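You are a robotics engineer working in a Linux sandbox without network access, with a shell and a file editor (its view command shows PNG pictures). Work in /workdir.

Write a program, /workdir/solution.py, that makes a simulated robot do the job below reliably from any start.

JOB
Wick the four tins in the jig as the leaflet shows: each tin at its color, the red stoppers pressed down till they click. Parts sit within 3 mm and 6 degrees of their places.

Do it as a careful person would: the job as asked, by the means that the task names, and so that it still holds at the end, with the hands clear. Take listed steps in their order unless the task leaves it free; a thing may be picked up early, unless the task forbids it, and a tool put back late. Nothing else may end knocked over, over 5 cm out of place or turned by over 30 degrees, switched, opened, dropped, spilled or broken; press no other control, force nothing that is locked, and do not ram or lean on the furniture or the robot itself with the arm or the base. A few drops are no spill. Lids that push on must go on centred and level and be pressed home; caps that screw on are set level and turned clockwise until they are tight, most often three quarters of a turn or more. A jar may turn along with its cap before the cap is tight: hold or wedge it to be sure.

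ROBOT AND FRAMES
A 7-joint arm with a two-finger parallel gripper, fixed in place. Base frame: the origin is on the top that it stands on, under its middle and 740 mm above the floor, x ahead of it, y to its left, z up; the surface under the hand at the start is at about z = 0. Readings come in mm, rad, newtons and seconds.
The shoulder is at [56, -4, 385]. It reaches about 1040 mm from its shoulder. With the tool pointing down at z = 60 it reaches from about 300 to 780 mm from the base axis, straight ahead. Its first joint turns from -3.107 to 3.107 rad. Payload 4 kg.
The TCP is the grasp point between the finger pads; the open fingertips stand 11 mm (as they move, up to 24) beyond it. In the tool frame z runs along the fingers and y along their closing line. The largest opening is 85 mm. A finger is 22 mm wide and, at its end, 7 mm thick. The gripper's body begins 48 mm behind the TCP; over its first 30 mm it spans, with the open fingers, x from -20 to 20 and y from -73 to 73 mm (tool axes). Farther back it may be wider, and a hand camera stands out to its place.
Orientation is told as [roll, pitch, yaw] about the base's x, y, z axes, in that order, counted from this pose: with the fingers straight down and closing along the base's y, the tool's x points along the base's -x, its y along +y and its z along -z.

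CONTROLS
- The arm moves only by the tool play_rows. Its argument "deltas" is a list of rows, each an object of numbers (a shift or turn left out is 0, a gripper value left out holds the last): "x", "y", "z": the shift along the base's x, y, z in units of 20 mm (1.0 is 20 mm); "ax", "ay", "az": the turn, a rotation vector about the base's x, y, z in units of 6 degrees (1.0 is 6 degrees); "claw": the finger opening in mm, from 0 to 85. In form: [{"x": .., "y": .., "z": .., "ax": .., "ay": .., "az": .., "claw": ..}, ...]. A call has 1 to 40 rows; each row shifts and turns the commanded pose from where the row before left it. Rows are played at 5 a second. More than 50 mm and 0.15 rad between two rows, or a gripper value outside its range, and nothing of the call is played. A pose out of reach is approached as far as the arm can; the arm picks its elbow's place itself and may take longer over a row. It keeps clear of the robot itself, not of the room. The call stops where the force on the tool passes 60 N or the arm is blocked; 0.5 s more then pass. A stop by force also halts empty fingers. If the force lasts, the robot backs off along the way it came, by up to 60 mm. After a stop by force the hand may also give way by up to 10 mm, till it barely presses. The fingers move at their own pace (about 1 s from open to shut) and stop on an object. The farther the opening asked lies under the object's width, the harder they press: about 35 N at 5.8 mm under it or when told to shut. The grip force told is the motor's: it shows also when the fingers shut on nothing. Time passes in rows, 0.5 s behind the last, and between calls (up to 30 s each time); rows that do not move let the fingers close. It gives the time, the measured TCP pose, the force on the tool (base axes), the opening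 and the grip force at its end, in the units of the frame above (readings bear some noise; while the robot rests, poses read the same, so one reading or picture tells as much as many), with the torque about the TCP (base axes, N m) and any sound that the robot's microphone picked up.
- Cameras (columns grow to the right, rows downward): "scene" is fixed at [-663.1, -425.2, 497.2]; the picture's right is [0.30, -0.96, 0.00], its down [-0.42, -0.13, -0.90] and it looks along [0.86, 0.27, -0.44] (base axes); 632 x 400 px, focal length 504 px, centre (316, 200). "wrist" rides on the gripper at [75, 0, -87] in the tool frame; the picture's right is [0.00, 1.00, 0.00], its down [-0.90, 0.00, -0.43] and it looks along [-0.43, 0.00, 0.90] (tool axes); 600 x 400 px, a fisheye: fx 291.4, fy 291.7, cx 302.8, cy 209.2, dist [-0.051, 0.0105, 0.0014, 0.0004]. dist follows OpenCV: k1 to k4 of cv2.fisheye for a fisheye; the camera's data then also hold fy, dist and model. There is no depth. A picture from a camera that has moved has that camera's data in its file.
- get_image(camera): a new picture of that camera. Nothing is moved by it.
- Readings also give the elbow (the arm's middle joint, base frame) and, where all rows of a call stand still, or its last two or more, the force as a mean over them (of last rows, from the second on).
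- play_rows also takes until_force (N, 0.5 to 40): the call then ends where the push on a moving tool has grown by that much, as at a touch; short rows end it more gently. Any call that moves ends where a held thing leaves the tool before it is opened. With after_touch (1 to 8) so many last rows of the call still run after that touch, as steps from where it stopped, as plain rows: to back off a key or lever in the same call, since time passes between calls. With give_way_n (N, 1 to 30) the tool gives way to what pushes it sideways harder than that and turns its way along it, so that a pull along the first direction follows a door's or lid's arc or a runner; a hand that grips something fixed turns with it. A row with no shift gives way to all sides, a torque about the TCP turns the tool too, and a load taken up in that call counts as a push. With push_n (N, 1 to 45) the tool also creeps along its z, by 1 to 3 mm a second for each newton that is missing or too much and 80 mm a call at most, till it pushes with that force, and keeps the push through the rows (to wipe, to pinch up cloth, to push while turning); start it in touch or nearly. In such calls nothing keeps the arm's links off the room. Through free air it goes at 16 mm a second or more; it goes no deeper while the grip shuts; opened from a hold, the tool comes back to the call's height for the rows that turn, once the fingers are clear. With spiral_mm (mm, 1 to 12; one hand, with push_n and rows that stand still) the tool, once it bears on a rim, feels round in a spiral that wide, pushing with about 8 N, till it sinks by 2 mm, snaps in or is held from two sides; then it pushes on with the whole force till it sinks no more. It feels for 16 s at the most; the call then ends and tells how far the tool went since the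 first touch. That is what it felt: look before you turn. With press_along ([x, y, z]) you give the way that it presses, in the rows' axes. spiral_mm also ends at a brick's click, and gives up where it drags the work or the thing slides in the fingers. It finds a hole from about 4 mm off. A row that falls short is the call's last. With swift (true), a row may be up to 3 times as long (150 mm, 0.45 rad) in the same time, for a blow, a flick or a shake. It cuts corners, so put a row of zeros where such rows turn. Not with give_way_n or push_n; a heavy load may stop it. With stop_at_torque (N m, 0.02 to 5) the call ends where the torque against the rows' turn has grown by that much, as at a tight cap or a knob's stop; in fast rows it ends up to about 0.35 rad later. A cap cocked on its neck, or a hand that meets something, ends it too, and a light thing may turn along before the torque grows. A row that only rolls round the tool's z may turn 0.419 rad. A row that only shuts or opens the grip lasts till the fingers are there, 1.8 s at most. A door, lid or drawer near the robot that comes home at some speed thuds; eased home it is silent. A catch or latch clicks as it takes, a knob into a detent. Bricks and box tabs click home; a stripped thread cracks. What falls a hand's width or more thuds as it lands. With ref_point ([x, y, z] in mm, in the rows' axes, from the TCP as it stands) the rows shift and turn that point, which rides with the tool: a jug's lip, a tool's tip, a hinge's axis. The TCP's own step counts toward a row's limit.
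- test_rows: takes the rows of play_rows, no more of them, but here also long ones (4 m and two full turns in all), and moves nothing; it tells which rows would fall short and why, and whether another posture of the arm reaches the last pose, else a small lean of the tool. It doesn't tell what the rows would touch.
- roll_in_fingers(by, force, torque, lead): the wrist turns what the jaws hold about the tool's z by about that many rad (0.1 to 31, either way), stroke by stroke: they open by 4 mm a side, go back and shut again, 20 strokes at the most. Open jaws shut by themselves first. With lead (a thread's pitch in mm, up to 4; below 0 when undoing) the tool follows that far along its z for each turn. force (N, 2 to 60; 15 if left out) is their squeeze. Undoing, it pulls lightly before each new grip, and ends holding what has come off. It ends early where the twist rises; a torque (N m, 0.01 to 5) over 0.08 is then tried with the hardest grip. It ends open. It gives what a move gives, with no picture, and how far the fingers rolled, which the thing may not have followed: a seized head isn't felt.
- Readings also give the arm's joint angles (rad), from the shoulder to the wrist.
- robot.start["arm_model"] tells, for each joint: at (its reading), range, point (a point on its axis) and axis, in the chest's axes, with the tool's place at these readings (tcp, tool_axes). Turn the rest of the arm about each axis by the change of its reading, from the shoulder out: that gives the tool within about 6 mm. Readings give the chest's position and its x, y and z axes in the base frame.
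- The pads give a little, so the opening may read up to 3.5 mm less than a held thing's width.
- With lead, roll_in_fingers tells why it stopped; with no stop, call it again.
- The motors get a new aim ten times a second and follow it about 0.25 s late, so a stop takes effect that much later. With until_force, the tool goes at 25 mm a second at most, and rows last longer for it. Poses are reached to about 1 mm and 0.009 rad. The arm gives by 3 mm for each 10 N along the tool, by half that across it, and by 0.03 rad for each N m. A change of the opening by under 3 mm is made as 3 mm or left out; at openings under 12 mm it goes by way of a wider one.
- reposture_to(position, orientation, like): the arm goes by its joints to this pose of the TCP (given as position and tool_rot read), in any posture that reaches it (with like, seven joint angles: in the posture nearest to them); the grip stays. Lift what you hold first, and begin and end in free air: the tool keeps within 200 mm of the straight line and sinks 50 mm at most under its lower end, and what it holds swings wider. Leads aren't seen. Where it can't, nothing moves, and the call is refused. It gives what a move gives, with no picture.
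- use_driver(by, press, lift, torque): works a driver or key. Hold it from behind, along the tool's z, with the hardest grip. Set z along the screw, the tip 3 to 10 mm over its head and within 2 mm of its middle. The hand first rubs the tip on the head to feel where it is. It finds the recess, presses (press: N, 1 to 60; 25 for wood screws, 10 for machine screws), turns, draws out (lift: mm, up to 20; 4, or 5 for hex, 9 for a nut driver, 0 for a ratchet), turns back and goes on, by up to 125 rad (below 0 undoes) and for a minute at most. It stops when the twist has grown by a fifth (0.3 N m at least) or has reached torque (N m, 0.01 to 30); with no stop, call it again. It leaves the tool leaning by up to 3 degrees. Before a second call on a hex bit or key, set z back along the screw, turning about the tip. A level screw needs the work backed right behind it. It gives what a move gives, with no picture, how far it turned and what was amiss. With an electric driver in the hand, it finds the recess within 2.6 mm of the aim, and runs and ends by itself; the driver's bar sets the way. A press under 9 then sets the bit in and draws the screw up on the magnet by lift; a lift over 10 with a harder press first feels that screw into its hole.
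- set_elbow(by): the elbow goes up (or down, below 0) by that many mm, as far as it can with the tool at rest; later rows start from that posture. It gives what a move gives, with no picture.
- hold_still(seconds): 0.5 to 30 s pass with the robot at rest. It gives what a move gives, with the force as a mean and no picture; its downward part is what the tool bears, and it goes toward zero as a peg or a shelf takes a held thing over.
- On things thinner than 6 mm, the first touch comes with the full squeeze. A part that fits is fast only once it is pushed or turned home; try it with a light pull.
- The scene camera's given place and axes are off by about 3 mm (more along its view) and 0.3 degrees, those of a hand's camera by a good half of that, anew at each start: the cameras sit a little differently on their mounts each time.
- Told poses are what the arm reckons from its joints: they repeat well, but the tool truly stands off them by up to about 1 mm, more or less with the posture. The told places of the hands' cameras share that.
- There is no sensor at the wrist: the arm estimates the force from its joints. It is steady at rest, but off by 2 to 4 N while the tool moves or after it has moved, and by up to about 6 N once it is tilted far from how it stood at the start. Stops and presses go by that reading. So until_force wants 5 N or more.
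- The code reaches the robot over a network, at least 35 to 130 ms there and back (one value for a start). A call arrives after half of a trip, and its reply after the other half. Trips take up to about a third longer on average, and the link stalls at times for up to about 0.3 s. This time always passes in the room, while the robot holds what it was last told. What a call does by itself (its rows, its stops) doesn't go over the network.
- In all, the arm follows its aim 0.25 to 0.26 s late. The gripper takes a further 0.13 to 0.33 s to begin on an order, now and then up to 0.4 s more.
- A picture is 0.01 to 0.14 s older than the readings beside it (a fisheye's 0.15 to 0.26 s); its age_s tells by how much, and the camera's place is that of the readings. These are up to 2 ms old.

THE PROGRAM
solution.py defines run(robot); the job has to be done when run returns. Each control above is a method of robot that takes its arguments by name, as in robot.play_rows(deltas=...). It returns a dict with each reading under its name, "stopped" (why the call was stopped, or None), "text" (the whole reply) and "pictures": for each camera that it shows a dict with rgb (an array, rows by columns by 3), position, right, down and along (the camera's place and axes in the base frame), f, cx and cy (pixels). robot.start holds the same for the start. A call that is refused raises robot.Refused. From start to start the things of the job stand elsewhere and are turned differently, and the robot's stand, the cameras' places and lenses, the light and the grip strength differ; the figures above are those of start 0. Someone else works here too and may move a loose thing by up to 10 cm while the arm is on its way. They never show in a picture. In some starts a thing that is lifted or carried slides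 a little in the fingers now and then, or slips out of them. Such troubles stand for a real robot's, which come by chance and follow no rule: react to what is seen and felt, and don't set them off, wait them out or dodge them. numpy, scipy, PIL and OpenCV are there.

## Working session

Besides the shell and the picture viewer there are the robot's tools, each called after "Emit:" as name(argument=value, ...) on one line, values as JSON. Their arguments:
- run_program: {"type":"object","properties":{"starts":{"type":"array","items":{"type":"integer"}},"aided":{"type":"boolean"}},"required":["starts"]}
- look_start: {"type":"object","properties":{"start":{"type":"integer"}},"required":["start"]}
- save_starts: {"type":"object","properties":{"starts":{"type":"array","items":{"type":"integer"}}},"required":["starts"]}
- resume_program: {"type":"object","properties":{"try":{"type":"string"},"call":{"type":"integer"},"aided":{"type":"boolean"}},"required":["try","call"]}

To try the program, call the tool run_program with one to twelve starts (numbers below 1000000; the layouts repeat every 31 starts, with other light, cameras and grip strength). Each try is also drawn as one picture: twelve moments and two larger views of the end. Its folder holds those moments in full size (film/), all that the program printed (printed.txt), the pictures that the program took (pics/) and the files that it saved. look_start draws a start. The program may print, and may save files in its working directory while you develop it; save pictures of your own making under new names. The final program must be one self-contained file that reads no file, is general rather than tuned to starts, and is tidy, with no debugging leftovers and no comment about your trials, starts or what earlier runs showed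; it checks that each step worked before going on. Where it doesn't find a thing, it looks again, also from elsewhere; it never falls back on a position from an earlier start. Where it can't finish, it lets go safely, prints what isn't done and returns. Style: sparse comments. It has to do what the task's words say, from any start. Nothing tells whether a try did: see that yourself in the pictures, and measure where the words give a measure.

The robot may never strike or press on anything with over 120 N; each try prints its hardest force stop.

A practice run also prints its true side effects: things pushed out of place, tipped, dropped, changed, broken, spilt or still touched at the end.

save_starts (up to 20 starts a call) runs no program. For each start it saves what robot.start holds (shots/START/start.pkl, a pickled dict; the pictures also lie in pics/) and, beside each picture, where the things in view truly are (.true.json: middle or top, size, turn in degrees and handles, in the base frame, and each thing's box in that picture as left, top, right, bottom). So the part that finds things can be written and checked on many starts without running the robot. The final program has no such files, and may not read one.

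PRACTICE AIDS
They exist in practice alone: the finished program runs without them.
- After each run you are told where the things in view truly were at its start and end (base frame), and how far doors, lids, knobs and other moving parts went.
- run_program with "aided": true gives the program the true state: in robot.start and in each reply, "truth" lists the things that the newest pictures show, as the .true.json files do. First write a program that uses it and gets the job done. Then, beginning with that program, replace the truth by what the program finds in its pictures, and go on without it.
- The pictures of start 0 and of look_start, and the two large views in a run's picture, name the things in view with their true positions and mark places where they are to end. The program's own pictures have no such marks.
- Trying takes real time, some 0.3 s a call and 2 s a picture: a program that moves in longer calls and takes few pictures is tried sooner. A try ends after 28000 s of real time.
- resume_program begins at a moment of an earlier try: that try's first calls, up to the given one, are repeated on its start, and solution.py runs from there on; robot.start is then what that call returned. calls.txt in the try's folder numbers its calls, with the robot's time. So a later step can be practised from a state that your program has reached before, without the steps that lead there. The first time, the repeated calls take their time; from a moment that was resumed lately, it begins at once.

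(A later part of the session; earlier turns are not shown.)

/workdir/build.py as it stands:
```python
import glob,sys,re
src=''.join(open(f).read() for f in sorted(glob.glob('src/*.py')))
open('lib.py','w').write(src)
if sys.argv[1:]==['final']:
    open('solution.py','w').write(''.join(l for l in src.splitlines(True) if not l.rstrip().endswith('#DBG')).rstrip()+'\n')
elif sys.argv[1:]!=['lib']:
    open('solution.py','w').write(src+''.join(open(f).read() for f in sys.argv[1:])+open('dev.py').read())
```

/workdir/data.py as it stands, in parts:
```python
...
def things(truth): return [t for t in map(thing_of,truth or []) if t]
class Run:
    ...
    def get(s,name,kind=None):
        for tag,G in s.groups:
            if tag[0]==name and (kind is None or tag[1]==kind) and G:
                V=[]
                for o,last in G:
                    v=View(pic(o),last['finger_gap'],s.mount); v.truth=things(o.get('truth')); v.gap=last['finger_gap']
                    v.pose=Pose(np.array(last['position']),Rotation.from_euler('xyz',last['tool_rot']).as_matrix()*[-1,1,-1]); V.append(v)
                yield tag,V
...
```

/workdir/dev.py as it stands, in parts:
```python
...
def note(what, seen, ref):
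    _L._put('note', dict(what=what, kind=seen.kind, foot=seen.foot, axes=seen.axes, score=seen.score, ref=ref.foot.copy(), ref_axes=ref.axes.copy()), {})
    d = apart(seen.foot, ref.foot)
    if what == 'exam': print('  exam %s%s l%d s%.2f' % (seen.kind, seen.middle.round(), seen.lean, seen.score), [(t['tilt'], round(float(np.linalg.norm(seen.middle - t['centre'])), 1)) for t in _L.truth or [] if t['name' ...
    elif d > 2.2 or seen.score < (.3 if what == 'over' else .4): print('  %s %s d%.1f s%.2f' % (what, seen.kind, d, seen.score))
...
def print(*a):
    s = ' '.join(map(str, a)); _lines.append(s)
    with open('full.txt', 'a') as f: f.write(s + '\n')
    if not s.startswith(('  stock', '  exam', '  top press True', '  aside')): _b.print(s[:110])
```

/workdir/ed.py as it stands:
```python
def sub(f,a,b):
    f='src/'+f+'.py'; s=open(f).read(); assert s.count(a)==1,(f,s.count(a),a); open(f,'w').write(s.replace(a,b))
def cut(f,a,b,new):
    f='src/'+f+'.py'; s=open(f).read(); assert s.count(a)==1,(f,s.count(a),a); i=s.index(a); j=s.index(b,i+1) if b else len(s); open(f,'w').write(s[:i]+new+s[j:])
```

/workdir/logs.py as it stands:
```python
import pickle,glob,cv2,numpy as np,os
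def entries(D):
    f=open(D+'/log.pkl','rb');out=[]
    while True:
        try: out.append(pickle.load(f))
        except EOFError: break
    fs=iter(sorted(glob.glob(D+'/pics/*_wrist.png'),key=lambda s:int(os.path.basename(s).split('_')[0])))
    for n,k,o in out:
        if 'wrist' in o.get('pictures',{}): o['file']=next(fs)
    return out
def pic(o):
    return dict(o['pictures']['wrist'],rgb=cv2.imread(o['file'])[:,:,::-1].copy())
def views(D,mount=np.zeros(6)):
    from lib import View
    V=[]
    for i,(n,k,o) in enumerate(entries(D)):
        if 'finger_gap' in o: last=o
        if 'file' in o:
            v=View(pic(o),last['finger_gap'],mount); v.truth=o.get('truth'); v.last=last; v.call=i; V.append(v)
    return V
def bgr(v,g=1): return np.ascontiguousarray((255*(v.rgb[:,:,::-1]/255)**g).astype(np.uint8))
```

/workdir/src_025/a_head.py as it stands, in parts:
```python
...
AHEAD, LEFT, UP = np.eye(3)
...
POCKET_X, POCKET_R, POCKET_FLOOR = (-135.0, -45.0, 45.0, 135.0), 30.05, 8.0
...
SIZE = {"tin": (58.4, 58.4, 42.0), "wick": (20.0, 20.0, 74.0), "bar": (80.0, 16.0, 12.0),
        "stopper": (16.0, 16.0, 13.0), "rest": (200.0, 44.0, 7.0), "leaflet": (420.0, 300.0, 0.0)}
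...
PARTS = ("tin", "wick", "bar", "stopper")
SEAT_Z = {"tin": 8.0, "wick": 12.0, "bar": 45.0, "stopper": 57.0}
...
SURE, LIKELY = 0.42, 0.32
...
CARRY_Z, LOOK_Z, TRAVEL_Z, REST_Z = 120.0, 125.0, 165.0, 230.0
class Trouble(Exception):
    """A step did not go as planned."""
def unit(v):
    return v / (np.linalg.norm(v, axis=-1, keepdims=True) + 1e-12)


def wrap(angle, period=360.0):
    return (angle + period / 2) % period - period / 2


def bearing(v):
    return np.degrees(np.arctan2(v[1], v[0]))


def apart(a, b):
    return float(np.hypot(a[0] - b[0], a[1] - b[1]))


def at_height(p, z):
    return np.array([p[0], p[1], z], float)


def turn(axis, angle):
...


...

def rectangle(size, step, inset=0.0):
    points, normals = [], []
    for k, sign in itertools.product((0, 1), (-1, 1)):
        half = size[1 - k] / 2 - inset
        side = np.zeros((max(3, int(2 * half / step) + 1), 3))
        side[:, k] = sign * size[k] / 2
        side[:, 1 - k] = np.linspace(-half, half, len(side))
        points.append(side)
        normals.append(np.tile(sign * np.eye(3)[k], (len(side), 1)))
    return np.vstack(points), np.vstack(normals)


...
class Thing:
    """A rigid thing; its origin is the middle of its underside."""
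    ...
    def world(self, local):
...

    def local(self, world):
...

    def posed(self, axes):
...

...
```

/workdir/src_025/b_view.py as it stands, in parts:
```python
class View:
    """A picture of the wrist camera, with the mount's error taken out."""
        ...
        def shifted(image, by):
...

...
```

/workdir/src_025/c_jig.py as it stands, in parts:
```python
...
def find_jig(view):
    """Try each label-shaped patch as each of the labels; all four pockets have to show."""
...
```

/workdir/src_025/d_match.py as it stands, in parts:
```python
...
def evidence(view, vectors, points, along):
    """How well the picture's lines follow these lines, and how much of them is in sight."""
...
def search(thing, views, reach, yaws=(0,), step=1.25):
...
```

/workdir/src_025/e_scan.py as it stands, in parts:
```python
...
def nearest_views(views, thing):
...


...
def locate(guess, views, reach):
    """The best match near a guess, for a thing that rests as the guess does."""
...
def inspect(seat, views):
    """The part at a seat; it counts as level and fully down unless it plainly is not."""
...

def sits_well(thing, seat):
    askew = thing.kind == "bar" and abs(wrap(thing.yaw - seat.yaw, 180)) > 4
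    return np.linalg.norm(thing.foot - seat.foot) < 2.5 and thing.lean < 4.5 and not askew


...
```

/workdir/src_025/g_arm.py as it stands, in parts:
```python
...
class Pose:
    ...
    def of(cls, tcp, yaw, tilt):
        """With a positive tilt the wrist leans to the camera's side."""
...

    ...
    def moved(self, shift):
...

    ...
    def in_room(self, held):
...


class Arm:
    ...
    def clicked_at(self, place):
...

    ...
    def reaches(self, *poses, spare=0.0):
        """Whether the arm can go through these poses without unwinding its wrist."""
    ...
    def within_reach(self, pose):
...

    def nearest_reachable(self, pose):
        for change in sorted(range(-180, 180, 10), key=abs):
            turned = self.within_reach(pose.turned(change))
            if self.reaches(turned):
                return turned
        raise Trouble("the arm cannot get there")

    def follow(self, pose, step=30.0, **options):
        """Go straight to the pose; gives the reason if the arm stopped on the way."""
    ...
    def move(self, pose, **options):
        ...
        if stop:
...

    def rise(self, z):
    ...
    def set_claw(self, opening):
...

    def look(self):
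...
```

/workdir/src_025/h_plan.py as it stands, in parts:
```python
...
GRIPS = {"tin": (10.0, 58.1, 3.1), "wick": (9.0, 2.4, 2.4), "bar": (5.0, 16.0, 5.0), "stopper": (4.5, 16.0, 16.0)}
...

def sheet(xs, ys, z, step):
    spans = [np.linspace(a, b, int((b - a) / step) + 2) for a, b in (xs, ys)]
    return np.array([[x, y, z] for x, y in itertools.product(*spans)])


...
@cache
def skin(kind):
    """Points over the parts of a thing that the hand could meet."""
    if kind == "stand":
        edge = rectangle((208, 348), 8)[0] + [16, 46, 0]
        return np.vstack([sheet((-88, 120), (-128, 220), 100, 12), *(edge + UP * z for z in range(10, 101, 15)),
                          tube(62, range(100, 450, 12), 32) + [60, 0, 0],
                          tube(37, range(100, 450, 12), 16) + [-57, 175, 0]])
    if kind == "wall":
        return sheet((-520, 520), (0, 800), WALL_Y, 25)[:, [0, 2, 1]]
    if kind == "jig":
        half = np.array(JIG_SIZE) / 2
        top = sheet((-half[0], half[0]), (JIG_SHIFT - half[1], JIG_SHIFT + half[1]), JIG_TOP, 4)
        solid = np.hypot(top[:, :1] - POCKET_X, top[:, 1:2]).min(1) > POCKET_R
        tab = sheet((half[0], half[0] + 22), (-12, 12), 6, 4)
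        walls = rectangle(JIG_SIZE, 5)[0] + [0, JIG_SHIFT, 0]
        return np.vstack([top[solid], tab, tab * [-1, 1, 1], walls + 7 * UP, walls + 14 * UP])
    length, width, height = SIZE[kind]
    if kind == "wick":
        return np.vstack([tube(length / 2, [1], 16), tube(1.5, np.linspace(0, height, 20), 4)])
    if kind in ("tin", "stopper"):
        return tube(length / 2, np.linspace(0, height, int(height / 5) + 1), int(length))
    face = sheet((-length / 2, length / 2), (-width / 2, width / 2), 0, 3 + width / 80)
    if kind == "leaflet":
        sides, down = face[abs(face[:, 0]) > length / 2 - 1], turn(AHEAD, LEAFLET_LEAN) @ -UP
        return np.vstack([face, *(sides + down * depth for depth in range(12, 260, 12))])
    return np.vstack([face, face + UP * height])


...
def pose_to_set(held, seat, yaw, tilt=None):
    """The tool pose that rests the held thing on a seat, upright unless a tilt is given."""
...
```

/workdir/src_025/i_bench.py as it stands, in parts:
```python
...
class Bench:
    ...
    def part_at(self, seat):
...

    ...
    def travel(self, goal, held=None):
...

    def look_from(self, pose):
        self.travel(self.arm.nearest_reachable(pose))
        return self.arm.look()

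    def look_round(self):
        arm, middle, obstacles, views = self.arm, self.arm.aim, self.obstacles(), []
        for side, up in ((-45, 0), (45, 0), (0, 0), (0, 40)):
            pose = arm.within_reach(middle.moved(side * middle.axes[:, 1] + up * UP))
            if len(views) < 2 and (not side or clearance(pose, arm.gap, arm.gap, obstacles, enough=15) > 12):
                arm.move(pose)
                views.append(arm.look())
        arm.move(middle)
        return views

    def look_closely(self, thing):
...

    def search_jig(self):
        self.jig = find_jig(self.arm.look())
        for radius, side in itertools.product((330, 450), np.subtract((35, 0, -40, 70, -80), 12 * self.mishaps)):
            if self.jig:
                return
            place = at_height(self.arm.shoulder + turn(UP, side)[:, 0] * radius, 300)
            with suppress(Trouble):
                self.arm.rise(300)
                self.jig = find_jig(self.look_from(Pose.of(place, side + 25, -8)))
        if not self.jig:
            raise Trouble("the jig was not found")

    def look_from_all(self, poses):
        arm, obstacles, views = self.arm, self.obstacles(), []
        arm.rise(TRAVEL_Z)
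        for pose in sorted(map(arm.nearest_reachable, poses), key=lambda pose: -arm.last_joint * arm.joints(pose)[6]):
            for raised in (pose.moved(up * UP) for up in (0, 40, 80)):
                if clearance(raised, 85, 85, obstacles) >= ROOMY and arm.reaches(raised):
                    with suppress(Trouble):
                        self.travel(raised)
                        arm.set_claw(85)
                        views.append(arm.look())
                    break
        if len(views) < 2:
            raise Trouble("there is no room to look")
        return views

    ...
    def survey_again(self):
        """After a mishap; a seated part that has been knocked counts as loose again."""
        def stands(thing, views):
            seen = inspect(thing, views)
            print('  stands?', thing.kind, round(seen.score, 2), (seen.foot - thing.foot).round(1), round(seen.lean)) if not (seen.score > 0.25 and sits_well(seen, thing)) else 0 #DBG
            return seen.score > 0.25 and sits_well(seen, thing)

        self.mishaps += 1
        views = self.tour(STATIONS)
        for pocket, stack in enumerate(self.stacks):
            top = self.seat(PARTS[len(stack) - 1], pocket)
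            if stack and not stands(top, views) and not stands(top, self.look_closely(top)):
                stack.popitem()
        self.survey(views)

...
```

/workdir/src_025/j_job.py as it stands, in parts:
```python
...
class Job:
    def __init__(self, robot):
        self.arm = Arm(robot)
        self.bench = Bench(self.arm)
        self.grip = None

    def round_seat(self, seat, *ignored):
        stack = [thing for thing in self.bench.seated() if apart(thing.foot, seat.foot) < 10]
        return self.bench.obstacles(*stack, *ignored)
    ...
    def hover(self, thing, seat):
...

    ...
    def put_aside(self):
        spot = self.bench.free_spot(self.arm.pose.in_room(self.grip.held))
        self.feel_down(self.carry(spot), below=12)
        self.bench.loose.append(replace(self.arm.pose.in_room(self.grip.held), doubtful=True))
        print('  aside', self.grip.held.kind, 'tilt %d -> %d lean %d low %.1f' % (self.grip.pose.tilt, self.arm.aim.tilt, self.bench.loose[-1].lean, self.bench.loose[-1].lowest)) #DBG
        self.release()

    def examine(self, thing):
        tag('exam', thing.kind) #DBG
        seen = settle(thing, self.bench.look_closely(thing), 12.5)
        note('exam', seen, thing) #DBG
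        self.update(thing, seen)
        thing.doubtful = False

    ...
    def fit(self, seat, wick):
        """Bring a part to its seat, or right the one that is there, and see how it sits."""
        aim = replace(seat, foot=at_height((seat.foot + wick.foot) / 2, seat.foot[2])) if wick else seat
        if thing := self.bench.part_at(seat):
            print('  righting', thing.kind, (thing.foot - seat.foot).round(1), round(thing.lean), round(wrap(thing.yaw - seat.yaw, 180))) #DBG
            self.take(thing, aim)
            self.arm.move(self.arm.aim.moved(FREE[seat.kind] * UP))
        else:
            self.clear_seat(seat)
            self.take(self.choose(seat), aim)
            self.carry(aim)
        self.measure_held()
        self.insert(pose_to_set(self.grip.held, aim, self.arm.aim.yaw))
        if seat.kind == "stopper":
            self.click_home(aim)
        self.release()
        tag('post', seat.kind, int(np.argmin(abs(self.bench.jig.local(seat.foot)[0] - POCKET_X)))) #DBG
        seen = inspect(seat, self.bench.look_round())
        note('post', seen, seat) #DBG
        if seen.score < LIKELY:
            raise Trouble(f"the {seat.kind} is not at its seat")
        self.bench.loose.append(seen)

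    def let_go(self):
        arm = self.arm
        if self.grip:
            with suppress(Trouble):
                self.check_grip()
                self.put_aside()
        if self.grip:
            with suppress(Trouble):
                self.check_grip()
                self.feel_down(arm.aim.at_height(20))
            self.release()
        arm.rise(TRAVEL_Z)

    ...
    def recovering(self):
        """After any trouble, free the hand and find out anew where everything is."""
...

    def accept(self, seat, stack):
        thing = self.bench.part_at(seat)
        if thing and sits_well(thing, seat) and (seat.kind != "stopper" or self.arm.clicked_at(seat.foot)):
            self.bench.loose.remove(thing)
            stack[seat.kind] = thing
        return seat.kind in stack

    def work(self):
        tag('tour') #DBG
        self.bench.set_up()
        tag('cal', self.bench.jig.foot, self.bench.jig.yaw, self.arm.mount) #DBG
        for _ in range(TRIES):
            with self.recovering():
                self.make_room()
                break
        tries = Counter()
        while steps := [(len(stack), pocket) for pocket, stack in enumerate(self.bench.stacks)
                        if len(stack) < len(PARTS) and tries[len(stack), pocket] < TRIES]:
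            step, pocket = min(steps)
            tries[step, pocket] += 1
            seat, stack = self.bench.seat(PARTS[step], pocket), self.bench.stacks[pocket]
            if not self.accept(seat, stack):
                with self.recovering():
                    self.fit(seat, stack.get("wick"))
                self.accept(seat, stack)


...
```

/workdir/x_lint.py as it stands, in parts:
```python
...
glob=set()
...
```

```bash
cd /workdir && ls p16.py 2>/dev/null; cp -r src src_025; cat > p16.py <<'E'
from ed import *
sub('d_match','''def sits_well(thing, seat):''','''def leaning_wick(bar, views):
    """The wick, as told by its end above the bar, if that plainly does not stand upright."""
    views, ways = nearest_views(views, bar), unit(sheet((-9, 9), (-9, 9), 29, 0.8))[:, None]
    rods = ways * np.linspace(3, 28, 14)[:, None]
    scores = np.zeros(len(ways))
    for root in bar.world(sheet((-1, 1), (-1, 1), SIZE["bar"][2], 1.1)):
        sides = [(view, root + side * unit(np.cross(UP, view.eye - root))) for view in views for side in (-1.25, 1.25)]
        found, seen = np.sum([evidence(view, view.crisp_borders, start + rods, ways) for view, start in sides], axis=0)
        scores = np.maximum(scores, found / (seen + 0.2))
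    leans = np.degrees(np.arccos(ways[:, 0, 2]))
    way, lean = ways[scores.argmax(), 0], leans[scores.argmax()]
    if lean < 9 or scores.max() < max(0.25, scores[leans < 3].max() + 0.12):
        return None
    axes = turn(UP, bearing(way)) @ turn(LEFT, min(lean, 14))
    return Thing("wick", bar.world(UP * SIZE["bar"][2]) - axes[:, 2] * (SEAT_Z["stopper"] - SEAT_Z["wick"]), axes)


def crooked_bar(seat, views):
    """The bar under a stopper, if it has turned or shifted."""
    bar = locate(seat, views, 3.75)
    turned = locate(search(seat, nearest_views(views, seat), 1.25, range(-90, 90, 3)), views, 1.25)
    if turned.score > bar.score + 0.05:
        bar = turned
    return None if sits_well(bar, seat) or bar.score < 0.25 else bar


def sits_well(thing, seat):''')
sub('g_arm','''        for change in sorted(range(-180, 180, 10), key=abs):
            turned = self.within_reach(pose.turned(change))
            if self.reaches(turned):
                return turned
        raise Trouble("the arm cannot get there")
''','''        turned = (self.within_reach(pose.turned(change)) for change in sorted(range(-180, 180, 10), key=abs))
        return next(filter(self.reaches, turned), None)
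''')
cut('i_bench','    def look_from(self, pose):','    def look_round','')
sub('i_bench','''            with suppress(Trouble):
                self.arm.rise(300)
                self.jig = find_jig(self.look_from(Pose.of(place, side + 25, -8)))
''','''            if pose := self.arm.nearest_reachable(Pose.of(place, side + 25, -8)):
                with suppress(Trouble):
                    self.arm.rise(300)
                    self.travel(pose)
                    self.jig = find_jig(self.arm.look())
''')
sub('i_bench','''        for pose in sorted(map(arm.nearest_reachable, poses), key=''','''        poses = filter(None, map(arm.nearest_reachable, poses))
        for pose in sorted(poses, key=''')
sub('i_bench','''            top = self.seat(PARTS[len(stack) - 1], pocket)
            if stack and not stands(top, views) and not stands(top, self.look_closely(top)):
                stack.popitem()
''','''            if stack:
                top, *over = (self.seat(kind, pocket) for kind in PARTS[len(stack) - 1:len(stack) + 1])
                covered = any(inspect(seat, views).score > SURE for seat in over)
                if not (covered or stands(top, views) or stands(top, self.look_closely(top))):
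                    stack.popitem()
''')
sub('j_job','''        self.grip = None

    def round_seat''','''        self.grip = None
        self.laid_aside = None

    def round_seat''')
sub('j_job','''        self.bench.loose.append(replace(self.arm.pose.in_room(self.grip.held), doubtful=True))
''','''        self.laid_aside = replace(self.arm.pose.in_room(self.grip.held), doubtful=True)
        self.bench.loose.append(self.laid_aside)
''')
sub('j_job','''        note('exam', seen, thing) #DBG
''','''        # The two ends of a lying stopper look much alike.
        if thing is self.laid_aside and thing.kind == "stopper" and seen.axes[:2, 2] @ thing.axes[:2, 2] < -0.7:
            seen = seen.posed(seen.axes @ turn(AHEAD, 180))
        note('exam', seen, thing) #DBG
''')
sub('j_job','''"""Bring a part to its seat, or right the one that is there, and see how it sits."""''','''"""Bring a part to its seat, or right the one that is there."""''')
cut('j_job','''        tag('post', seat.kind''','    def let_go','''
    def straighten(self, thing, seat):
        """Pinch a part that lies under another one, and ease it back to its seat."""
        print('  straighten', thing.kind, (thing.foot - seat.foot).round(1), round(thing.lean), round(wrap(thing.yaw - seat.yaw, 180)), round(thing.score, 2)) #DBG
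        arm, grip = self.arm, self.hover(thing, seat)
        arm.move(grip.pose, step=5, until_force=8)
        arm.set_claw(max(0.0, grip.width - GRIPS[thing.kind][2]))
        arm.follow(pose_to_set(grip.held, seat, grip.pose.yaw), step=2, until_force=15)
        arm.set_claw(grip.opening)
        arm.rise(LOOK_Z + 5)

''')
cut('j_job','    def accept(self','    def work','''    def is_home(self, thing, seat):
        return thing and sits_well(thing, seat) and (seat.kind != "stopper" or self.arm.clicked_at(seat.foot))

    def advance(self, pocket):
        """Seat a pocket's next part; it counts as done once it and the part under it are seen to sit well."""
        bench, stack = self.bench, self.bench.stacks[pocket]
        seat, under = (bench.seat(PARTS[len(stack) - k], pocket) for k in (0, 1))
        if self.is_home(thing := bench.part_at(seat), seat):
            views = bench.look_closely(seat)
            bench.loose.remove(thing)
        else:
            self.fit(seat, stack.get("wick"))
            tag('post', seat.kind, pocket) #DBG
            views = bench.look_round()
        thing = inspect(seat, views)
        note('post', thing, seat) #DBG
        if thing.score < LIKELY:
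            raise Trouble(f"the {seat.kind} is not at its seat")
        bench.loose.append(thing)
        if not self.is_home(thing, seat):
            return
        if seat.kind == "bar" and (wick := leaning_wick(thing, views)):
            self.straighten(wick, under)
        elif seat.kind == "stopper" and (bar := crooked_bar(under, views)):
            self.straighten(bar, under)
        else:
            stack[seat.kind] = bench.loose.pop()

''')
cut('j_job','''            seat, stack = self.bench.seat(PARTS[step], pocket)''','''

def run''','''            with self.recovering():
                self.advance(pocket)
''')
# sheet belongs with the other shapes
s=open('src/h_plan.py').read(); i=s.index('def sheet('); j=s.index('@cache\ndef skin'); shapes=s[i:j]; open('src/h_plan.py','w').write(s[:i]+s[j:])
sub('a_head','def rectangle(',shapes+'def rectangle(')
E
python3 p16.py && python3 build.py final && python3 x_lint.py && python3 build.py; cat > x_low.py <<'E'
from data import *; import sys
n=0;miss=[];sc=[]
for D in sorted(sum((glob.glob('runs/%s*'%p) for p in sys.argv[1:]),[])):
    R=Run(D.split('/')[1])
    S=lambda k:Thing('bar',R.jig.world([POCKET_X[k],0,45]),turn(UP,R.jig.yaw+90))
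    for tag,V in R.get('post','bar'):
        n+=1; w=leaning_wick(inspect(S(tag[2]),V),V)
        if w: print(D,tag,w.foot.round(1),w.lean)
    for tag,V in R.get('post','stopper'):
        s=S(tag[2]); b=crooked_bar(s,V)
        if b: print(D,tag,(b.foot-s.foot).round(1),round(b.yaw-s.yaw),round(b.score,2))
        a=(7,-20,40,-80)[tag[2]]; b=crooked_bar(s.posed(turn(UP,a)@s.axes),V)
        if not b or abs(wrap(b.yaw-s.yaw,180))>3: miss.append((D[5:],tag[2]))
print(n,'missed',miss)
E
export OMP_NUM_THREADS=1; (python3 x_low.py 025 014 023 > o1 &  python3 x_low.py 024 018 019 > o2; wait); cat o1 o2
```

```text
Traceback (most recent call last):
  File "/workdir/p16.py", line 2, in <module>
    sub('d_match','''def sits_well(thing, seat):''','''def leaning_wick(bar, views):
    ~~~^^^^^^^^^^^^^^^^^^^^^^^^^^^^^^^^^^^^^^^^^^^^^^^^^^^^^^^^^^^^^^^^^^^^^^^^^^^^^
  File "/workdir/ed.py", line 2, in sub
    f='src/'+f+'.py'; s=open(f).read(); assert s.count(a)==1,(f,s.count(a),a); open(f,'w').write(s.replace(a,b))
                                               ^^^^^^^^^^^^^
AssertionError: ('src/d_match.py', 0, 'def sits_well(thing, seat):')
Traceback (most recent call last):
Traceback (most recent call last):
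  File "/workdir/x_low.py", line 7, in <module>
    n+=1; w=leaning_wick(inspect(S(tag[2]),V),V)
            ^^^^^^^^^^^^
NameError: name 'leaning_wick' is not defined
  File "/workdir/x_low.py", line 7, in <module>
    n+=1; w=leaning_wick(inspect(S(tag[2]),V),V)
            ^^^^^^^^^^^^
NameError: name 'leaning_wick' is not defined
```

```bash
cd /workdir; diff -rq src src_025; grep -n "def sits_well" src/*; sed -i "s/^sub('d_match','''def sits_well/sub('e_scan','''def sits_well/" p16.py && python3 p16.py && python3 build.py final && python3 x_lint.py && python3 build.py; export OMP_NUM_THREADS=1; (python3 x_low.py 025 014 023 > o1 &  python3 x_low.py 024 018 019 > o2; wait); cat o1 o2
```

```text
src/e_scan.py:88:def sits_well(thing, seat):
unused ['run'] ['run', '__call__']
undefined set()
long [] lines 1714 comments 13 docstrings 52
runs/025_start149 ('post', 'bar', 3) [230.7 387.1  13.3] 14.0
runs/025_start149 ('post', 'stopper', 3) [2.1 8.4 0. ] 355 0.5
runs/025_start151 ('post', 'stopper', 2) [-0.5 -2.2  0. ] 14 0.39
113 missed [('014_start24', 3), ('025_start149', 3), ('025_start151', 2)]
105 missed []
```

```bash
cd /workdir && cat > t_askew.py <<'E'


_fit = Job.fit
_done = set()
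def _fit2(self, seat, wick):
    _fit(self, seat, wick)
    key = seat.kind, tuple(seat.foot.round())
    if seat.kind not in ('bar', 'stopper') or key in _done: return
    _done.add(key)
    rng = np.random.default_rng(int(abs(seat.foot[0]) * 1000) + len(_done))
    arm = self.arm
    kind = PARTS[PARTS.index(seat.kind) - 1]
    under = replace(seat, kind=kind, foot=at_height(seat.foot, SEAT_Z[kind]))
    grip = self.hover(under, under)
    arm.move(grip.pose, step=5, until_force=12)
    arm.set_claw(max(0.0, grip.width - GRIPS[kind][2]))
    c = at_height(seat.foot, 55)
    if kind == 'wick':
        arm.follow(arm.aim.moved(6 * UP), step=2)
        R = turn(arm.aim.axes[:, 1], 13)
        P = [Pose(c + r @ (arm.aim.tcp - c), r @ arm.aim.axes) for r in (R, R.T)]
        P = [p for p in P if arm.reaches(p)] or [arm.aim]
        arm.follow(P[rng.integers(len(P))], step=1)
        arm.follow(arm.aim.moved(-3 * UP), step=2)
    else:
        R = turn(UP, rng.uniform(8, 35) * rng.choice([-1, 1]))
        arm.follow(Pose(c + R @ (arm.aim.tcp - c), R @ arm.aim.axes), step=1)
    arm.set_claw(grip.opening)
    arm.rise(LOOK_Z + 5)
Job.fit = _fit2
E
python3 build.py t_askew.py
```

```text
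(no output)
```

Emit:
run_program(starts=[149,151,0,135], aided=true)

```text
start 149: the program ran to its end; ended at 2852 s after 1865 calls; force stops 0; side effects: none; picture: runs/026_start149/film.png
truly, at the start (base frame, mm): teal tin middle [359.0, 445.0, 21.0], turned -69.0 degrees; waxed wick middle [286.0, 328.0, 37.0], turned 97.0 degrees; wick bar middle [299.0, 97.0, 6.0], turned -92.0 degrees; pink tin middle [108.0, 583.0, 21.0], turned 143.0 degrees; waxed wick middle [356.0, 142.0, 37.0], turned 48.0 degrees; wick bar middle [330.0, -9.0, 6.0], turned 1.0 degrees; yellow tin middle [325.0, 551.0, 21.0], turned -20.0 degrees; waxed wick middle [313.0, 259.0, 37.0], turned 70.0 degrees; wick bar middle [352.0, -98.0, 6.0], turned 19.0 degrees; blue tin middle [223.0, 537.0, 21.0], turned 179.0 degrees; waxed wick middle [410.0, 290.0, 37.0], turned 163.0 degrees; wick bar middle [247.0, -30.0, 6.0], turned 90.0 degrees; red wick stopper middle [411.0, 157.0, 7.0], turned -100.0 degrees; red wick stopper middle [294.0, 162.0, 7.0], turned -108.0 degrees; red wick stopper middle [385.0, 62.0, 7.0], turned -114.0 degrees; red wick stopper middle [420.0, 12.0, 7.0], turned 139.0 degrees
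truly, at the end (base frame, mm): teal tin middle [232.0, 395.0, 29.0], turned -61.0 degrees; waxed wick middle [233.0, 395.0, 51.0], turned 94.0 degrees; wick bar middle [232.0, 396.0, 51.0], turned 0.0 degrees; pink tin middle [233.0, 305.0, 29.0], turned 126.0 degrees; waxed wick middle [233.0, 307.0, 49.0], turned 76.0 degrees; wick bar middle [234.0, 125.0, 51.0], turned 0.0 degrees; yellow tin middle [233.0, 215.0, 29.0], turned -29.0 degrees; waxed wick middle [233.0, 125.0, 49.0], turned 70.0 degrees; wick bar middle [234.0, 215.0, 51.0], turned 0.0 degrees; blue tin middle [233.0, 125.0, 29.0], turned 120.0 degrees; waxed wick middle [234.0, 216.0, 49.0], turned -173.0 degrees; wick bar middle [233.0, 306.0, 51.0], turned -180.0 degrees; red wick stopper middle [233.0, 307.0, 64.0], turned -84.0 degrees; red wick stopper middle [233.0, 125.0, 64.0], turned 162.0 degrees; red wick stopper middle [234.0, 216.0, 64.0], turned -165.0 degrees; wick rest middle [348.0, 275.0, 4.0], turned -90.0 degrees
  wick dz -4.9 [0. 0.] tilt 0
  at wick d4.0 s0.43
Looking again: the wick is no longer where it was.
  straighten wick [-8.5 -4.2  1.2] 13 31 0.0
Looking again: there is no way to grip the wick.
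  straighten wick [-8.3 -2.9  1.1] 13 25 0.0
  straighten wick [-9.2 -2.9  1.3] 14 22 0.0
Looking again: there is no way to grip the wick.
  straighten wick [-6.4 -3.8  1. ] 12 35 0.0
  righting bar [-0.5 -1.2  0.1] 6 0
  straighten wick [4.2 9.2 0.8] 11 69 0.0
  post bar d2.3 s0.58
  righting bar [-0.2 -2.3  0.5] 8 0
  righting bar [-0.6 -1.1  0. ] 5 0
  at bar d0.3 s0.40
  straighten bar [-0.6 -0.1  0. ] 0 27 0.43
  straighten bar [-0.3  0.6  0. ] 0 13 0.33
  straighten bar [0.5 0.4 0. ] 0 -32 0.36
Looking again: the arm stopped (stopped in row 11: the force on the tool changed by as much as was asked; the 
  straighten bar [-0.   0.4  0. ] 0 -32 0.36
  stopper dz 31.0 [0. 0.] tilt 12
  stopper dz 30.9 [0. 0.] tilt 12
  stopper dz 30.8 [1.2 0. ] tilt 12
  stopper dz 30.7 [0.  1.2] tilt 12
  top press False tilt 12
  post stopper d2.9 s0.24
Looking again: the stopper is not at its seat.
  stands? bar 0.18 [-1.  -0.2  0. ] 0
  stands? bar 0.19 [-0.9 -0.1  0. ] 0
  righting bar [-1.5 -0.2  0.9] 0 26
Looking again: no stopper was found within reach.
Looking again: no stopper was found within reach.
Looking again: no stopper was found within reach.
Looking again: no stopper was found within reach.
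Looking again: no stopper was found within reach.
  stands? bar 0.51 [-0.4 -0.   0.6] 5
Looking again: no stopper was found within reach.
Looking again: no stopper was found within reach.
Not done: stopper at pocket 4

start 151: the program ran to its end; ended at 1746 s after 1227 calls; force stops 0; side effects: none; picture: runs/026_start151/film.png
truly, at the start (base frame, mm): teal tin middle [422.0, 509.0, 21.0], turned 83.0 degrees; waxed wick middle [358.0, 493.0, 37.0], turned 154.0 degrees; wick bar middle [317.0, 61.0, 6.0], turned -162.0 degrees; pink tin middle [188.0, 587.0, 21.0], turned 64.0 degrees; waxed wick middle [449.0, 415.0, 37.0], turned -42.0 degrees; wick bar middle [227.0, -50.0, 6.0], turned -151.0 degrees; yellow tin middle [406.0, 701.0, 21.0], turned 167.0 degrees; waxed wick middle [352.0, 305.0, 37.0], turned 85.0 degrees; wick bar middle [188.0, 32.0, 6.0], turned -65.0 degrees; blue tin middle [276.0, 581.0, 21.0], turned 92.0 degrees; waxed wick middle [463.0, 280.0, 37.0], turned 95.0 degrees; wick bar middle [373.0, -46.0, 6.0], turned -143.0 degrees; red wick stopper middle [343.0, 259.0, 7.0], turned 159.0 degrees; red wick stopper middle [411.0, 119.0, 7.0], turned -17.0 degrees; red wick stopper middle [456.0, 236.0, 7.0], turned -2.0 degrees; red wick stopper middle [340.0, 125.0, 7.0], turned -148.0 degrees
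truly, at the end (base frame, mm): teal tin middle [283.0, 446.0, 29.0], turned 89.0 degrees; waxed wick middle [282.0, 264.0, 49.0], turned 125.0 degrees; wick bar middle [284.0, 176.0, 51.0], turned 180.0 degrees; pink tin middle [284.0, 354.0, 29.0], turned 44.0 degrees; wick bar middle [283.0, 356.0, 51.0], turned 0.0 degrees; yellow tin middle [283.0, 265.0, 29.0], turned -107.0 degrees; waxed wick middle [284.0, 175.0, 49.0], turned 49.0 degrees; wick bar middle [284.0, 445.0, 51.0], turned 0.0 degrees; blue tin middle [283.0, 174.0, 29.0], turned 61.0 degrees; waxed wick middle [284.0, 446.0, 49.0], turned 153.0 degrees; wick bar middle [282.0, 263.0, 51.0], turned 0.0 degrees; red wick stopper middle [284.0, 445.0, 64.0], turned -144.0 degrees; red wick stopper middle [284.0, 175.0, 64.0], turned -20.0 degrees; red wick stopper middle [282.0, 264.0, 64.0], turned -9.0 degrees; red wick stopper middle [283.0, 355.0, 64.0], turned -111.0 degrees; wick rest middle [398.0, 325.0, 4.0], turned -90.0 degrees
truly, parts that move: light switch rocker turns from -7 (shut) to 7 (open) degrees: 7 at the start, 7 to 7 on the way, 7 at the end
  at tin d5.9 s0.07
Looking again: the tin is no longer where it was.
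  straighten wick [-8.9 -6.9  1.3] 14 33 0.0
Looking again: there is no way to grip the wick.
  stands? wick 0.44 [ 0.3 -0.4  4.5] 0
  straighten wick [-6.8 -5.8  1. ] 12 35 0.0
  straighten wick [-8.   1.7  1. ] 12 -18 0.0
  post bar d2.4 s0.59
  righting bar [ 1.1 -2.1 -0.7] 6 0
  straighten wick [4.9 8.9 1.2] 13 59 0.0
Looking again: there is no way to grip the wick.
  straighten wick [2.5 8.5 1. ] 12 72 0.0
  way [5, 5, 5, 6]
  straighten wick [-3.  -9.3  1.1] 13 65 0.0
  straighten bar [-0.5 -0.7  0. ] 0 -28 0.42
  straighten bar [ 1.5 -0.3  0. ] 0 -19 0.4
  straighten bar [ 0.5 -0.9  0. ] 0 19 0.36
  straighten bar [ 0.9 -0.3  0. ] 0 30 0.38
All four tins are wicked.

start 0: the program ran to its end; ended at 2414 s after 1655 calls; force stops 0; side effects: none; picture: runs/026_start0/film.png
truly, at the start (base frame, mm): teal tin middle [419.0, -53.0, 21.0], turned -142.0 degrees; waxed wick middle [380.0, -102.0, 37.0], turned 75.0 degrees; wick bar middle [-59.0, -200.0, 6.0], turned 167.0 degrees; pink tin middle [462.0, 97.0, 21.0], turned -9.0 degrees; waxed wick middle [310.0, -168.0, 37.0], turned 101.0 degrees; wick bar middle [-107.0, -284.0, 6.0], turned -136.0 degrees; yellow tin middle [503.0, -138.0, 21.0], turned 34.0 degrees; waxed wick middle [273.0, -360.0, 37.0], turned 164.0 degrees; wick bar middle [56.0, -527.0, 6.0], turned 159.0 degrees; blue tin middle [331.0, 122.0, 21.0], turned -77.0 degrees; waxed wick middle [187.0, -335.0, 37.0], turned 69.0 degrees; wick bar middle [-109.0, -412.0, 6.0], turned 122.0 degrees; red wick stopper middle [204.0, -292.0, 7.0], turned -26.0 degrees; red wick stopper middle [54.0, -372.0, 7.0], turned -135.0 degrees; red wick stopper middle [52.0, -419.0, 7.0], turned 122.0 degrees; red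 wick stopper middle [16.0, -404.0, 7.0], turned 10.0 degrees
truly, at the end (base frame, mm): teal tin middle [303.0, -98.0, 29.0], turned -177.0 degrees; waxed wick middle [174.0, -225.0, 49.0], turned 25.0 degrees; wick bar middle [303.0, -98.0, 51.0], turned -45.0 degrees; pink tin middle [239.0, -161.0, 29.0], turned -60.0 degrees; waxed wick middle [238.0, -161.0, 49.0], turned 76.0 degrees; wick bar middle [112.0, -289.0, 51.0], turned -45.0 degrees; yellow tin middle [176.0, -225.0, 29.0], turned 12.0 degrees; waxed wick middle [302.0, -98.0, 49.0], turned -159.0 degrees; wick bar middle [238.0, -162.0, 51.0], turned 135.0 degrees; blue tin middle [111.0, -289.0, 29.0], turned 177.0 degrees; wick bar middle [174.0, -226.0, 51.0], turned 135.0 degrees; red wick stopper middle [174.0, -225.0, 64.0], turned -9.0 degrees; red wick stopper middle [111.0, -289.0, 64.0], turned -122.0 degrees; red wick stopper middle [238.0, -161.0, 64.0], turned 115.0 degrees; red wick stopper middle [302.0, -98.0, 64.0], turned 100.0 degrees; wick rest middle [299.0, -264.0, 4.0], turned -135.0 degrees
  tin dz 5.7 [0. 0.] tilt 3
  straighten wick [-5.   8.7  1.1] 13 -20 0.0
  straighten wick [-4.6  9.9  1.3] 14 -23 0.0
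Looking again: there is no way to grip the wick.
  straighten wick [-5.5  7.4  1. ] 12 -10 0.0
  straighten wick [-11.1   1.6   1.3] 14 33 0.0
Looking again: there is no way to grip the wick.
  straighten wick [-11.    0.1   1.3] 14 42 0.0
Looking again: there is no way to grip the wick.
  straighten wick [-10.9   0.2   1.3] 14 42 0.0
Looking again: there is no way to grip the wick.
  righting bar [1.3 0.3 0.6] 7 0
  straighten wick [-11.9   0.8   1.3] 14 36 0.0
Looking again: there is no way to grip the wick.
  straighten wick [-9.7  1.8  1. ] 12 27 0.0
  straighten wick [-10.3   2.2   1.2] 13 29 0.0
Looking again: there is no way to grip the wick.
  straighten wick [-9.1  1.   0.9] 12 34 0.0
  straighten bar [-0.8 -1.   0. ] 0 13 0.41
Looking again: the arm stopped (stopped in row 11: the force on the tool changed by as much as was asked; the 
  straighten bar [ 0.1 -1.   0. ] 0 13 0.4
Looking again: the arm stopped (stopped in row 11: the force on the tool changed by as much as was asked; the 
  straighten bar [ 0.1 -1.1  0. ] 0 13 0.41
Looking again: the arm stopped (stopped in row 11: the force on the tool changed by as much as was asked; the 
  straighten bar [ 0.4 -1.3  0. ] 0 13 0.4
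  straighten bar [-0.2 -0.   0. ] 0 -24 0.36
  straighten bar [-0.8 -0.4  0. ] 0 -17 0.37
Looking again: the arm stopped (stopped in row 11: the force on the tool changed by as much as was asked; the 
  straighten bar [-0.2 -0.5  0. ] 0 -17 0.39
  straighten bar [-0.7 -0.5  0. ] 0 16 0.42
All four tins are wicked.

start 135: the program ran to its end; ended at 4289 s after 2532 calls; force stops 0; side effects: none; picture: runs/026_start135/film.png
truly, at the start (base frame, mm): teal tin middle [330.0, 424.0, 21.0], turned -86.0 degrees; waxed wick middle [409.0, 466.0, 37.0], turned -78.0 degrees; wick bar middle [471.0, -70.0, 6.0], turned 137.0 degrees; pink tin middle [171.0, 637.0, 21.0], turned 159.0 degrees; waxed wick middle [407.0, 267.0, 37.0], turned 111.0 degrees; wick bar middle [306.0, 18.0, 6.0], turned -146.0 degrees; yellow tin middle [370.0, 533.0, 21.0], turned -161.0 degrees; waxed wick middle [286.0, 260.0, 37.0], turned 41.0 degrees; wick bar middle [278.0, -127.0, 6.0], turned -157.0 degrees; blue tin middle [79.0, 494.0, 21.0], turned -128.0 degrees; waxed wick middle [316.0, 208.0, 37.0], turned -80.0 degrees; wick bar middle [150.0, -15.0, 6.0], turned 106.0 degrees; red wick stopper middle [341.0, 91.0, 7.0], turned -59.0 degrees; red wick stopper middle [215.0, 15.0, 7.0], turned -164.0 degrees; red wick stopper middle [401.0, 112.0, 7.0], turned -90.0 degrees; red wick stopper middle [393.0, 48.0, 7.0], turned 174.0 degrees
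truly, at the end (base frame, mm): teal tin middle [233.0, 395.0, 29.0], turned -77.0 degrees; waxed wick middle [233.0, 125.0, 49.0], turned -90.0 degrees; wick bar middle [233.0, 216.0, 51.0], turned 180.0 degrees; pink tin middle [233.0, 305.0, 29.0], turned 152.0 degrees; waxed wick middle [233.0, 215.0, 49.0], turned 124.0 degrees; wick bar middle [234.0, 125.0, 51.0], turned 180.0 degrees; yellow tin middle [233.0, 215.0, 29.0], turned 177.0 degrees; waxed wick middle [234.0, 395.0, 49.0], turned 68.0 degrees; wick bar middle [232.0, 305.0, 51.0], turned 0.0 degrees; blue tin middle [233.0, 125.0, 29.0], turned 175.0 degrees; waxed wick middle [232.0, 305.0, 49.0], turned -59.0 degrees; wick bar middle [234.0, 395.0, 51.0], turned -179.0 degrees; red wick stopper middle [233.0, 215.0, 64.0], turned -99.0 degrees; red wick stopper middle [233.0, 196.0, 20.0], turned 73.0 degrees; red wick stopper middle [233.0, 125.0, 64.0], turned -97.0 degrees; wick rest middle [348.0, 275.0, 4.0], turned -90.0 degrees
  at tin d7.7 s0.08
Looking again: the tin is no longer where it was.
  bar dz -2.2 [0. 0.] tilt 10
  straighten wick [-8.2 -7.   1.3] 14 36 0.0
Looking again: there is no way to grip the wick.
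  stands? wick 0.48 [ 1.1 -0.4  4.4] 0
  straighten wick [-7.2 -5.2  1. ] 12 35 0.0
  straighten wick [-8.  -6.7  1.3] 14 36 0.0
Looking again: there is no way to grip the wick.
  straighten wick [-5.1 -5.2  0.8] 11 39 0.0
  straighten wick [10.2 -4.3  1.1] 13 -25 0.0
  straighten wick [-1.8 -9.4  1. ] 12 72 0.0
  stopper dz 28.6 [0. 0.] tilt 8
  stopper dz 28.2 [0. 0.] tilt 8
  top press False tilt 8
  post stopper d5.6 s0.15
Looking again: the stopper is not at its seat.
  stands? bar 0.15 [ 1.3 -0.1  0. ] 0
  stands? bar 0.15 [ 0.6 -0.6  0. ] 0
  righting bar [1.2 0.4 0.8] 0 28
  straighten wick [-6.7 -3.2  0.6] 9 24 0.0
  stopper dz 29.0 [0. 0.] tilt 0
  stopper dz 28.5 [0. 0.] tilt 0
  stopper dz 24.6 [1.2 0. ] tilt 0
  stopper dz 23.9 [0.  1.2] tilt 0
  stopper dz 24.4 [-1.2  0. ] tilt 0
  stopper dz 21.7 [-0.  -1.2] tilt 0
  stopper dz 21.2 [2.5 0. ] tilt 0
  stopper dz 20.3 [1.3 2.2] tilt 0
  stopper dz 21.0 [-1.2  2.2] tilt 0
  stopper dz 21.3 [-2.5  0. ] tilt 0
  stopper dz 22.5 [-1.3 -2.2] tilt 0
  stopper dz 21.8 [ 1.3 -2.2] tilt 0
Looking again: the stopper does not go into its seat.
  stands? bar 0.51 [1.  4.5 0. ] 0
  stands? bar 0.52 [1.1 4.4 0. ] 0
  righting bar [0.9 4.4 0. ] 0 2
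  straighten bar [ 0.8 -0.7  0. ] 0 34 0.36
Looking again: the arm stopped (stopped in row 11: the force on the tool changed by as much as was asked; the 
  straighten bar [ 0.7 -0.2  0. ] 0 34 0.41
Looking again: no stopper was found within reach.
Looking again: no stopper was found within reach.
Looking again: no stopper was found within reach.
Looking again: no stopper was found within reach.
Looking again: no stopper was found within reach.
Looking again: no stopper was found within reach.
Looking again: no stopper was found within reach.
Looking again: no stopper was found within reach.
Looking again: no stopper was found within reach.
Looking again: no stopper was found within reach.
Looking again: no stopper was found within reach.
Looking again: no stopper was found within reach.
Looking again: no stopper was found within reach.
Looking again: no stopper was found within reach.
Looking again: no stopper was found within reach.
Looking again: no stopper was found within reach.
Not done: stopper at pocket 3, stopper at pocket 4
```

```bash
cd /workdir; cat > x_low2.py <<'E'
from data import *; import sys
for D in sorted(glob.glob('runs/%s*'%sys.argv[1])):
    R=Run(D.split('/')[1]); print(D)
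    S=lambda k:Thing('bar',R.jig.world([POCKET_X[k],0,45]),turn(UP,R.jig.yaw+90))
    T={};line=[]
    for i,(n,k,o) in enumerate(R.E):
        if n=='get_image':
            for t in things(o['truth']):
                for p in range(4):
                    if t.kind=='wick' and apart(t.foot,S(p).foot)<20: T[p]=t.t['tilt']
        if n=='note' and k['what']=='post' and k['kind'] in('bar','stopper'):
            p=abs(R.jig.local(k['ref'])[0]-POCKET_X).argmin(); line.append('%d:%s%d=%s'%(i,k['kind'][0],p,T.get(p)))
        if n=='play_rows' and k.get('until_force')==8:
            p=abs(R.jig.local(o['position'])[0]-POCKET_X).argmin()
            if o['position'][2]<82: print('  pinch',i,p,S(p).local(o['position']).round(1),np.degrees(o['tool_rot'][1]).round(),o['finger_gap'],o['contact_force'],bool(o['stopped']))
    print(' '.join(line))
E
python3 x_low2.py 026
```

```text
runs/026_start0
  pinch 1237 0 [-21.8  -4.   28.6] 0.0 29.2 [-0.3, 1.3, 2.3] True
  pinch 1305 0 [-22.3  -4.1  28.5] -0.0 28.9 [-0.3, 0.0, 1.3] True
  pinch 1373 0 [22.   5.7 28.8] 4.0 29.2 [0.2, 0.9, 1.7] True
  pinch 1441 0 [-25.4  -5.   28.1] -8.0 29.2 [-0.5, 1.4, 3.4] False
  pinch 1531 1 [-20.    8.9  28.6] -0.0 29.6 [-0.2, 1.6, 3.4] False
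  pinch 1624 2 [-20.8   7.3  28.5] -0.0 29.6 [0.4, 1.6, 1.7] True
  pinch 1692 2 [-23.6   7.3  28.6] -8.0 28.9 [-0.5, 1.4, 4.9] False
  pinch 1784 3 [-20.9  -5.2  28.5] -0.0 29.6 [0.3, 1.2, 3.2] False
415:b0=13 455:b0=0 506:b1=12 569:b1=12 610:b1=1 661:b2=12 724:b2=12 786:b2=12 892:b2=12 955:b2=12 996:b2=0 1078:b3=12 1141:b3=12 1182:b3=0 1233:s0=0 1300:s0=0 1368:s0=0 1436:s0=0 1477:s0=0 1527:s1=0 1567:s1=0 1620:s2=0 1687:s2=0 1728:s2=0 1780:s3=0 1820:s3=0
runs/026_start135
  pinch 1505 1 [17.3 12.6 28.8] 0.0 29.5 [0.3, 0.5, 0.4] True
  pinch 1603 1 [-19.  -12.6  28.6] 0.0 29.5 [0.1, 0.4, 3.6] False
484:b0=13 577:b0=13 618:b0=7 669:b1=12 732:b1=12 773:b1=5 824:b2=12 864:b2=0 914:b3=12 954:b3=0 1023:s0=9 1161:b0=9 1202:b0=0 1246:s0=0 1449:b1=0 1501:s1=0 1598:s1=0 1639:s1=0
runs/026_start149
  pinch 1053 0 [-21.6 -11.2  28.2] -8.0 29.5 [0.4, 2.0, 2.6] False
  pinch 1145 1 [21.5  4.1 28.3] -0.0 29.5 [-0.8, 1.4, 4.3] False
  pinch 1238 2 [-19.4  10.6  28.3] 0.0 29.3 [0.2, 2.5, 2.6] True
  pinch 1306 2 [-19.8  12.4  28.2] -4.0 29.3 [-0.8, 1.7, 3.1] False
485:b0=12 548:b0=12 589:b0=0 640:b1=13 703:b1=13 744:b1=0 794:b2=11 834:b2=9 875:b2=1 925:b3=12 963:b3=11 998:b3=10 1049:s0=0 1089:s0=0 1141:s1=0 1181:s1=0 1234:s2=0 1301:s2=0 1342:s2=0 1417:s3=8 1555:b3=7
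runs/026_start151
  pinch 1062 0 [19.7 -9.3 28.3] -0.0 29.6 [-0.7, -0.4, 6.0] False
  pinch 1149 1 [-22.2   6.9  28.4] 0.0 29.6 [1.1, 1.7, 3.7] False
  pinch 1238 2 [-22.1  -7.   28.4] -4.0 29.6 [0.1, -0.4, 5.1] False
  pinch 1346 3 [18.1 11.8 28.3] 0.0 29.6 [-2.3, -0.2, 4.8] False
492:b0=13 586:b0=13 627:b0=1 678:b1=12 718:b1=0 769:b2=12 807:b2=13 870:b2=13 911:b2=0 966:b3=12 1006:b3=0 1058:s0=0 1098:s0=0 1145:s1=0 1185:s1=1 1234:s2=0 1274:s2=0 1342:s3=0 1382:s3=0
```

```bash
cd /workdir && cat > p17.py <<'E'
from ed import *
cut('e_scan','def leaning_wick','def crooked_bar','''def wick_lean(bar, views):
    """Which way the wick's end over a bar leans, and how much better that matches than an upright one."""
    views, ways = nearest_views(views, bar), unit(sheet((-9, 9), (-9, 9), 29, 0.8))[:, None]
    rods = ways * np.linspace(3, 28, 14)[:, None]
    scores = np.zeros(len(ways))
    for root in bar.world(sheet((-1, 1), (-1, 1), SIZE["bar"][2], 1.1)):
        sides = [(view, root + side * unit(np.cross(UP, view.eye - root))) for view in views for side in (-1.25, 1.25)]
        found, seen = np.sum([evidence(view, view.crisp_borders, start + rods, ways) for view, start in sides], axis=0)
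        scores = np.maximum(scores, found / (seen + 0.2))
    upright = ways[:, 0, 2] > np.cos(np.radians(3))
    return bearing(ways[scores.argmax(), 0]), scores.max() - scores[upright].max()


''')
E
python3 p17.py; python3 build.py lib; cat > x_low3.py <<'E'
from data import *; import sys
rows=[]
for D in sorted(sum((glob.glob('runs/%s*'%p) for p in sys.argv[1:]),[])):
    R=Run(D.split('/')[1]); G=[]
    for i,(n,k,o) in enumerate(R.E):
        if 'finger_gap' in o: last=o
        if n=='tag': G=[]
        if 'file' in o: G.append((o,last))
        if n=='note':
            if k['what']=='post' and k['kind']=='bar' and k['score']>.32:
                V=[View(pic(o),l['finger_gap'],R.mount) for o,l in G[-6:]]; bar=Thing('bar',k['foot'],k['axes'])
                T=[t for o,l in G[-6:] for t in things(o['truth']) if t.kind=='wick' and apart(t.foot,bar.foot)<20]
                if T: rows.append((T[0].t['tilt'],len(V),round(float(wick_lean(bar,V)[1]),2)))
            G=[]
print(sorted(Counter((r[1],r[2]) for r in rows if r[0]<3).items())); print(*sorted(r for r in rows if r[0]>=3))
E
export OMP_NUM_THREADS=1; (python3 x_low3.py 026 025 014 013 > o1 &  python3 x_low3.py 024 018 019 023 > o2; wait); cat o1 o2; grep -h "stopper dz" runs/0{12,13,14,17,18,19,23,24,25}*/printed.txt | sort | uniq -c
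```

```text
[((2, 0.0), 91), ((2, 0.01), 12), ((2, 0.02), 10), ((2, 0.03), 2), ((2, 0.04), 1), ((2, 0.05), 1), ((6, 0.0), 14)]
(5, 6, 0.03) (7, 2, 0.0) (7, 6, 0.24) (9, 2, 0.12) (9, 2, 0.17) (10, 2, 0.14) (11, 2, 0.16) (11, 2, 0.16) (12, 2, 0.15) (12, 2, 0.19) (12, 2, 0.21) (12, 2, 0.21) (12, 2, 0.21) (12, 2, 0.22) (12, 2, 0.25) (12, 2, 0.25) (12, 2, 0.27) (12, 2, 0.27) (12, 2, 0.31) (12, 2, 0.32) (12, 2, 0.32) (12, 6, 0.22) (12, 6, 0.23) (12, 6, 0.23) (12, 6, 0.26) (12, 6, 0.29) (12, 6, 0.32) (12, 6, 0.33) (13, 2, 0.19) (13, 2, 0.27) (13, 2, 0.28) (13, 2, 0.28) (13, 2, 0.32) (13, 6, 0.21) (13, 6, 0.22) (13, 6, 0.28) (13, 6, 0.29)
[((2, 0.0), 90), ((2, 0.01), 32), ((2, 0.02), 6), ((2, 0.03), 4), ((2, 0.04), 1)]
(52, 2, 0.0)
      2   stopper dz 2.1 [0. 0.] tilt 12
      1   stopper dz 2.1 [0. 0.] tilt 16
      3   stopper dz 2.2 [0. 0.] tilt 12
      1   stopper dz 2.3 [0. 0.] tilt 12
      1   stopper dz 29.2 [-1.2  2.2] tilt 16
      1   stopper dz 29.2 [1.2 0. ] tilt 16
      1   stopper dz 29.3 [0. 0.] tilt 16
      1   stopper dz 29.4 [-0.  -1.2] tilt 16
      1   stopper dz 29.4 [-1.3 -2.2] tilt 16
      1   stopper dz 29.4 [-2.5  0. ] tilt 16
      1   stopper dz 29.4 [0. 0.] tilt 16
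      1   stopper dz 29.4 [2.5 0. ] tilt 16
      1   stopper dz 29.5 [ 1.3 -2.2] tilt 16
      1   stopper dz 29.5 [0.  1.2] tilt 16
      1   stopper dz 29.6 [-1.2  0. ] tilt 16
      1   stopper dz 29.6 [1.3 2.2] tilt 16
```

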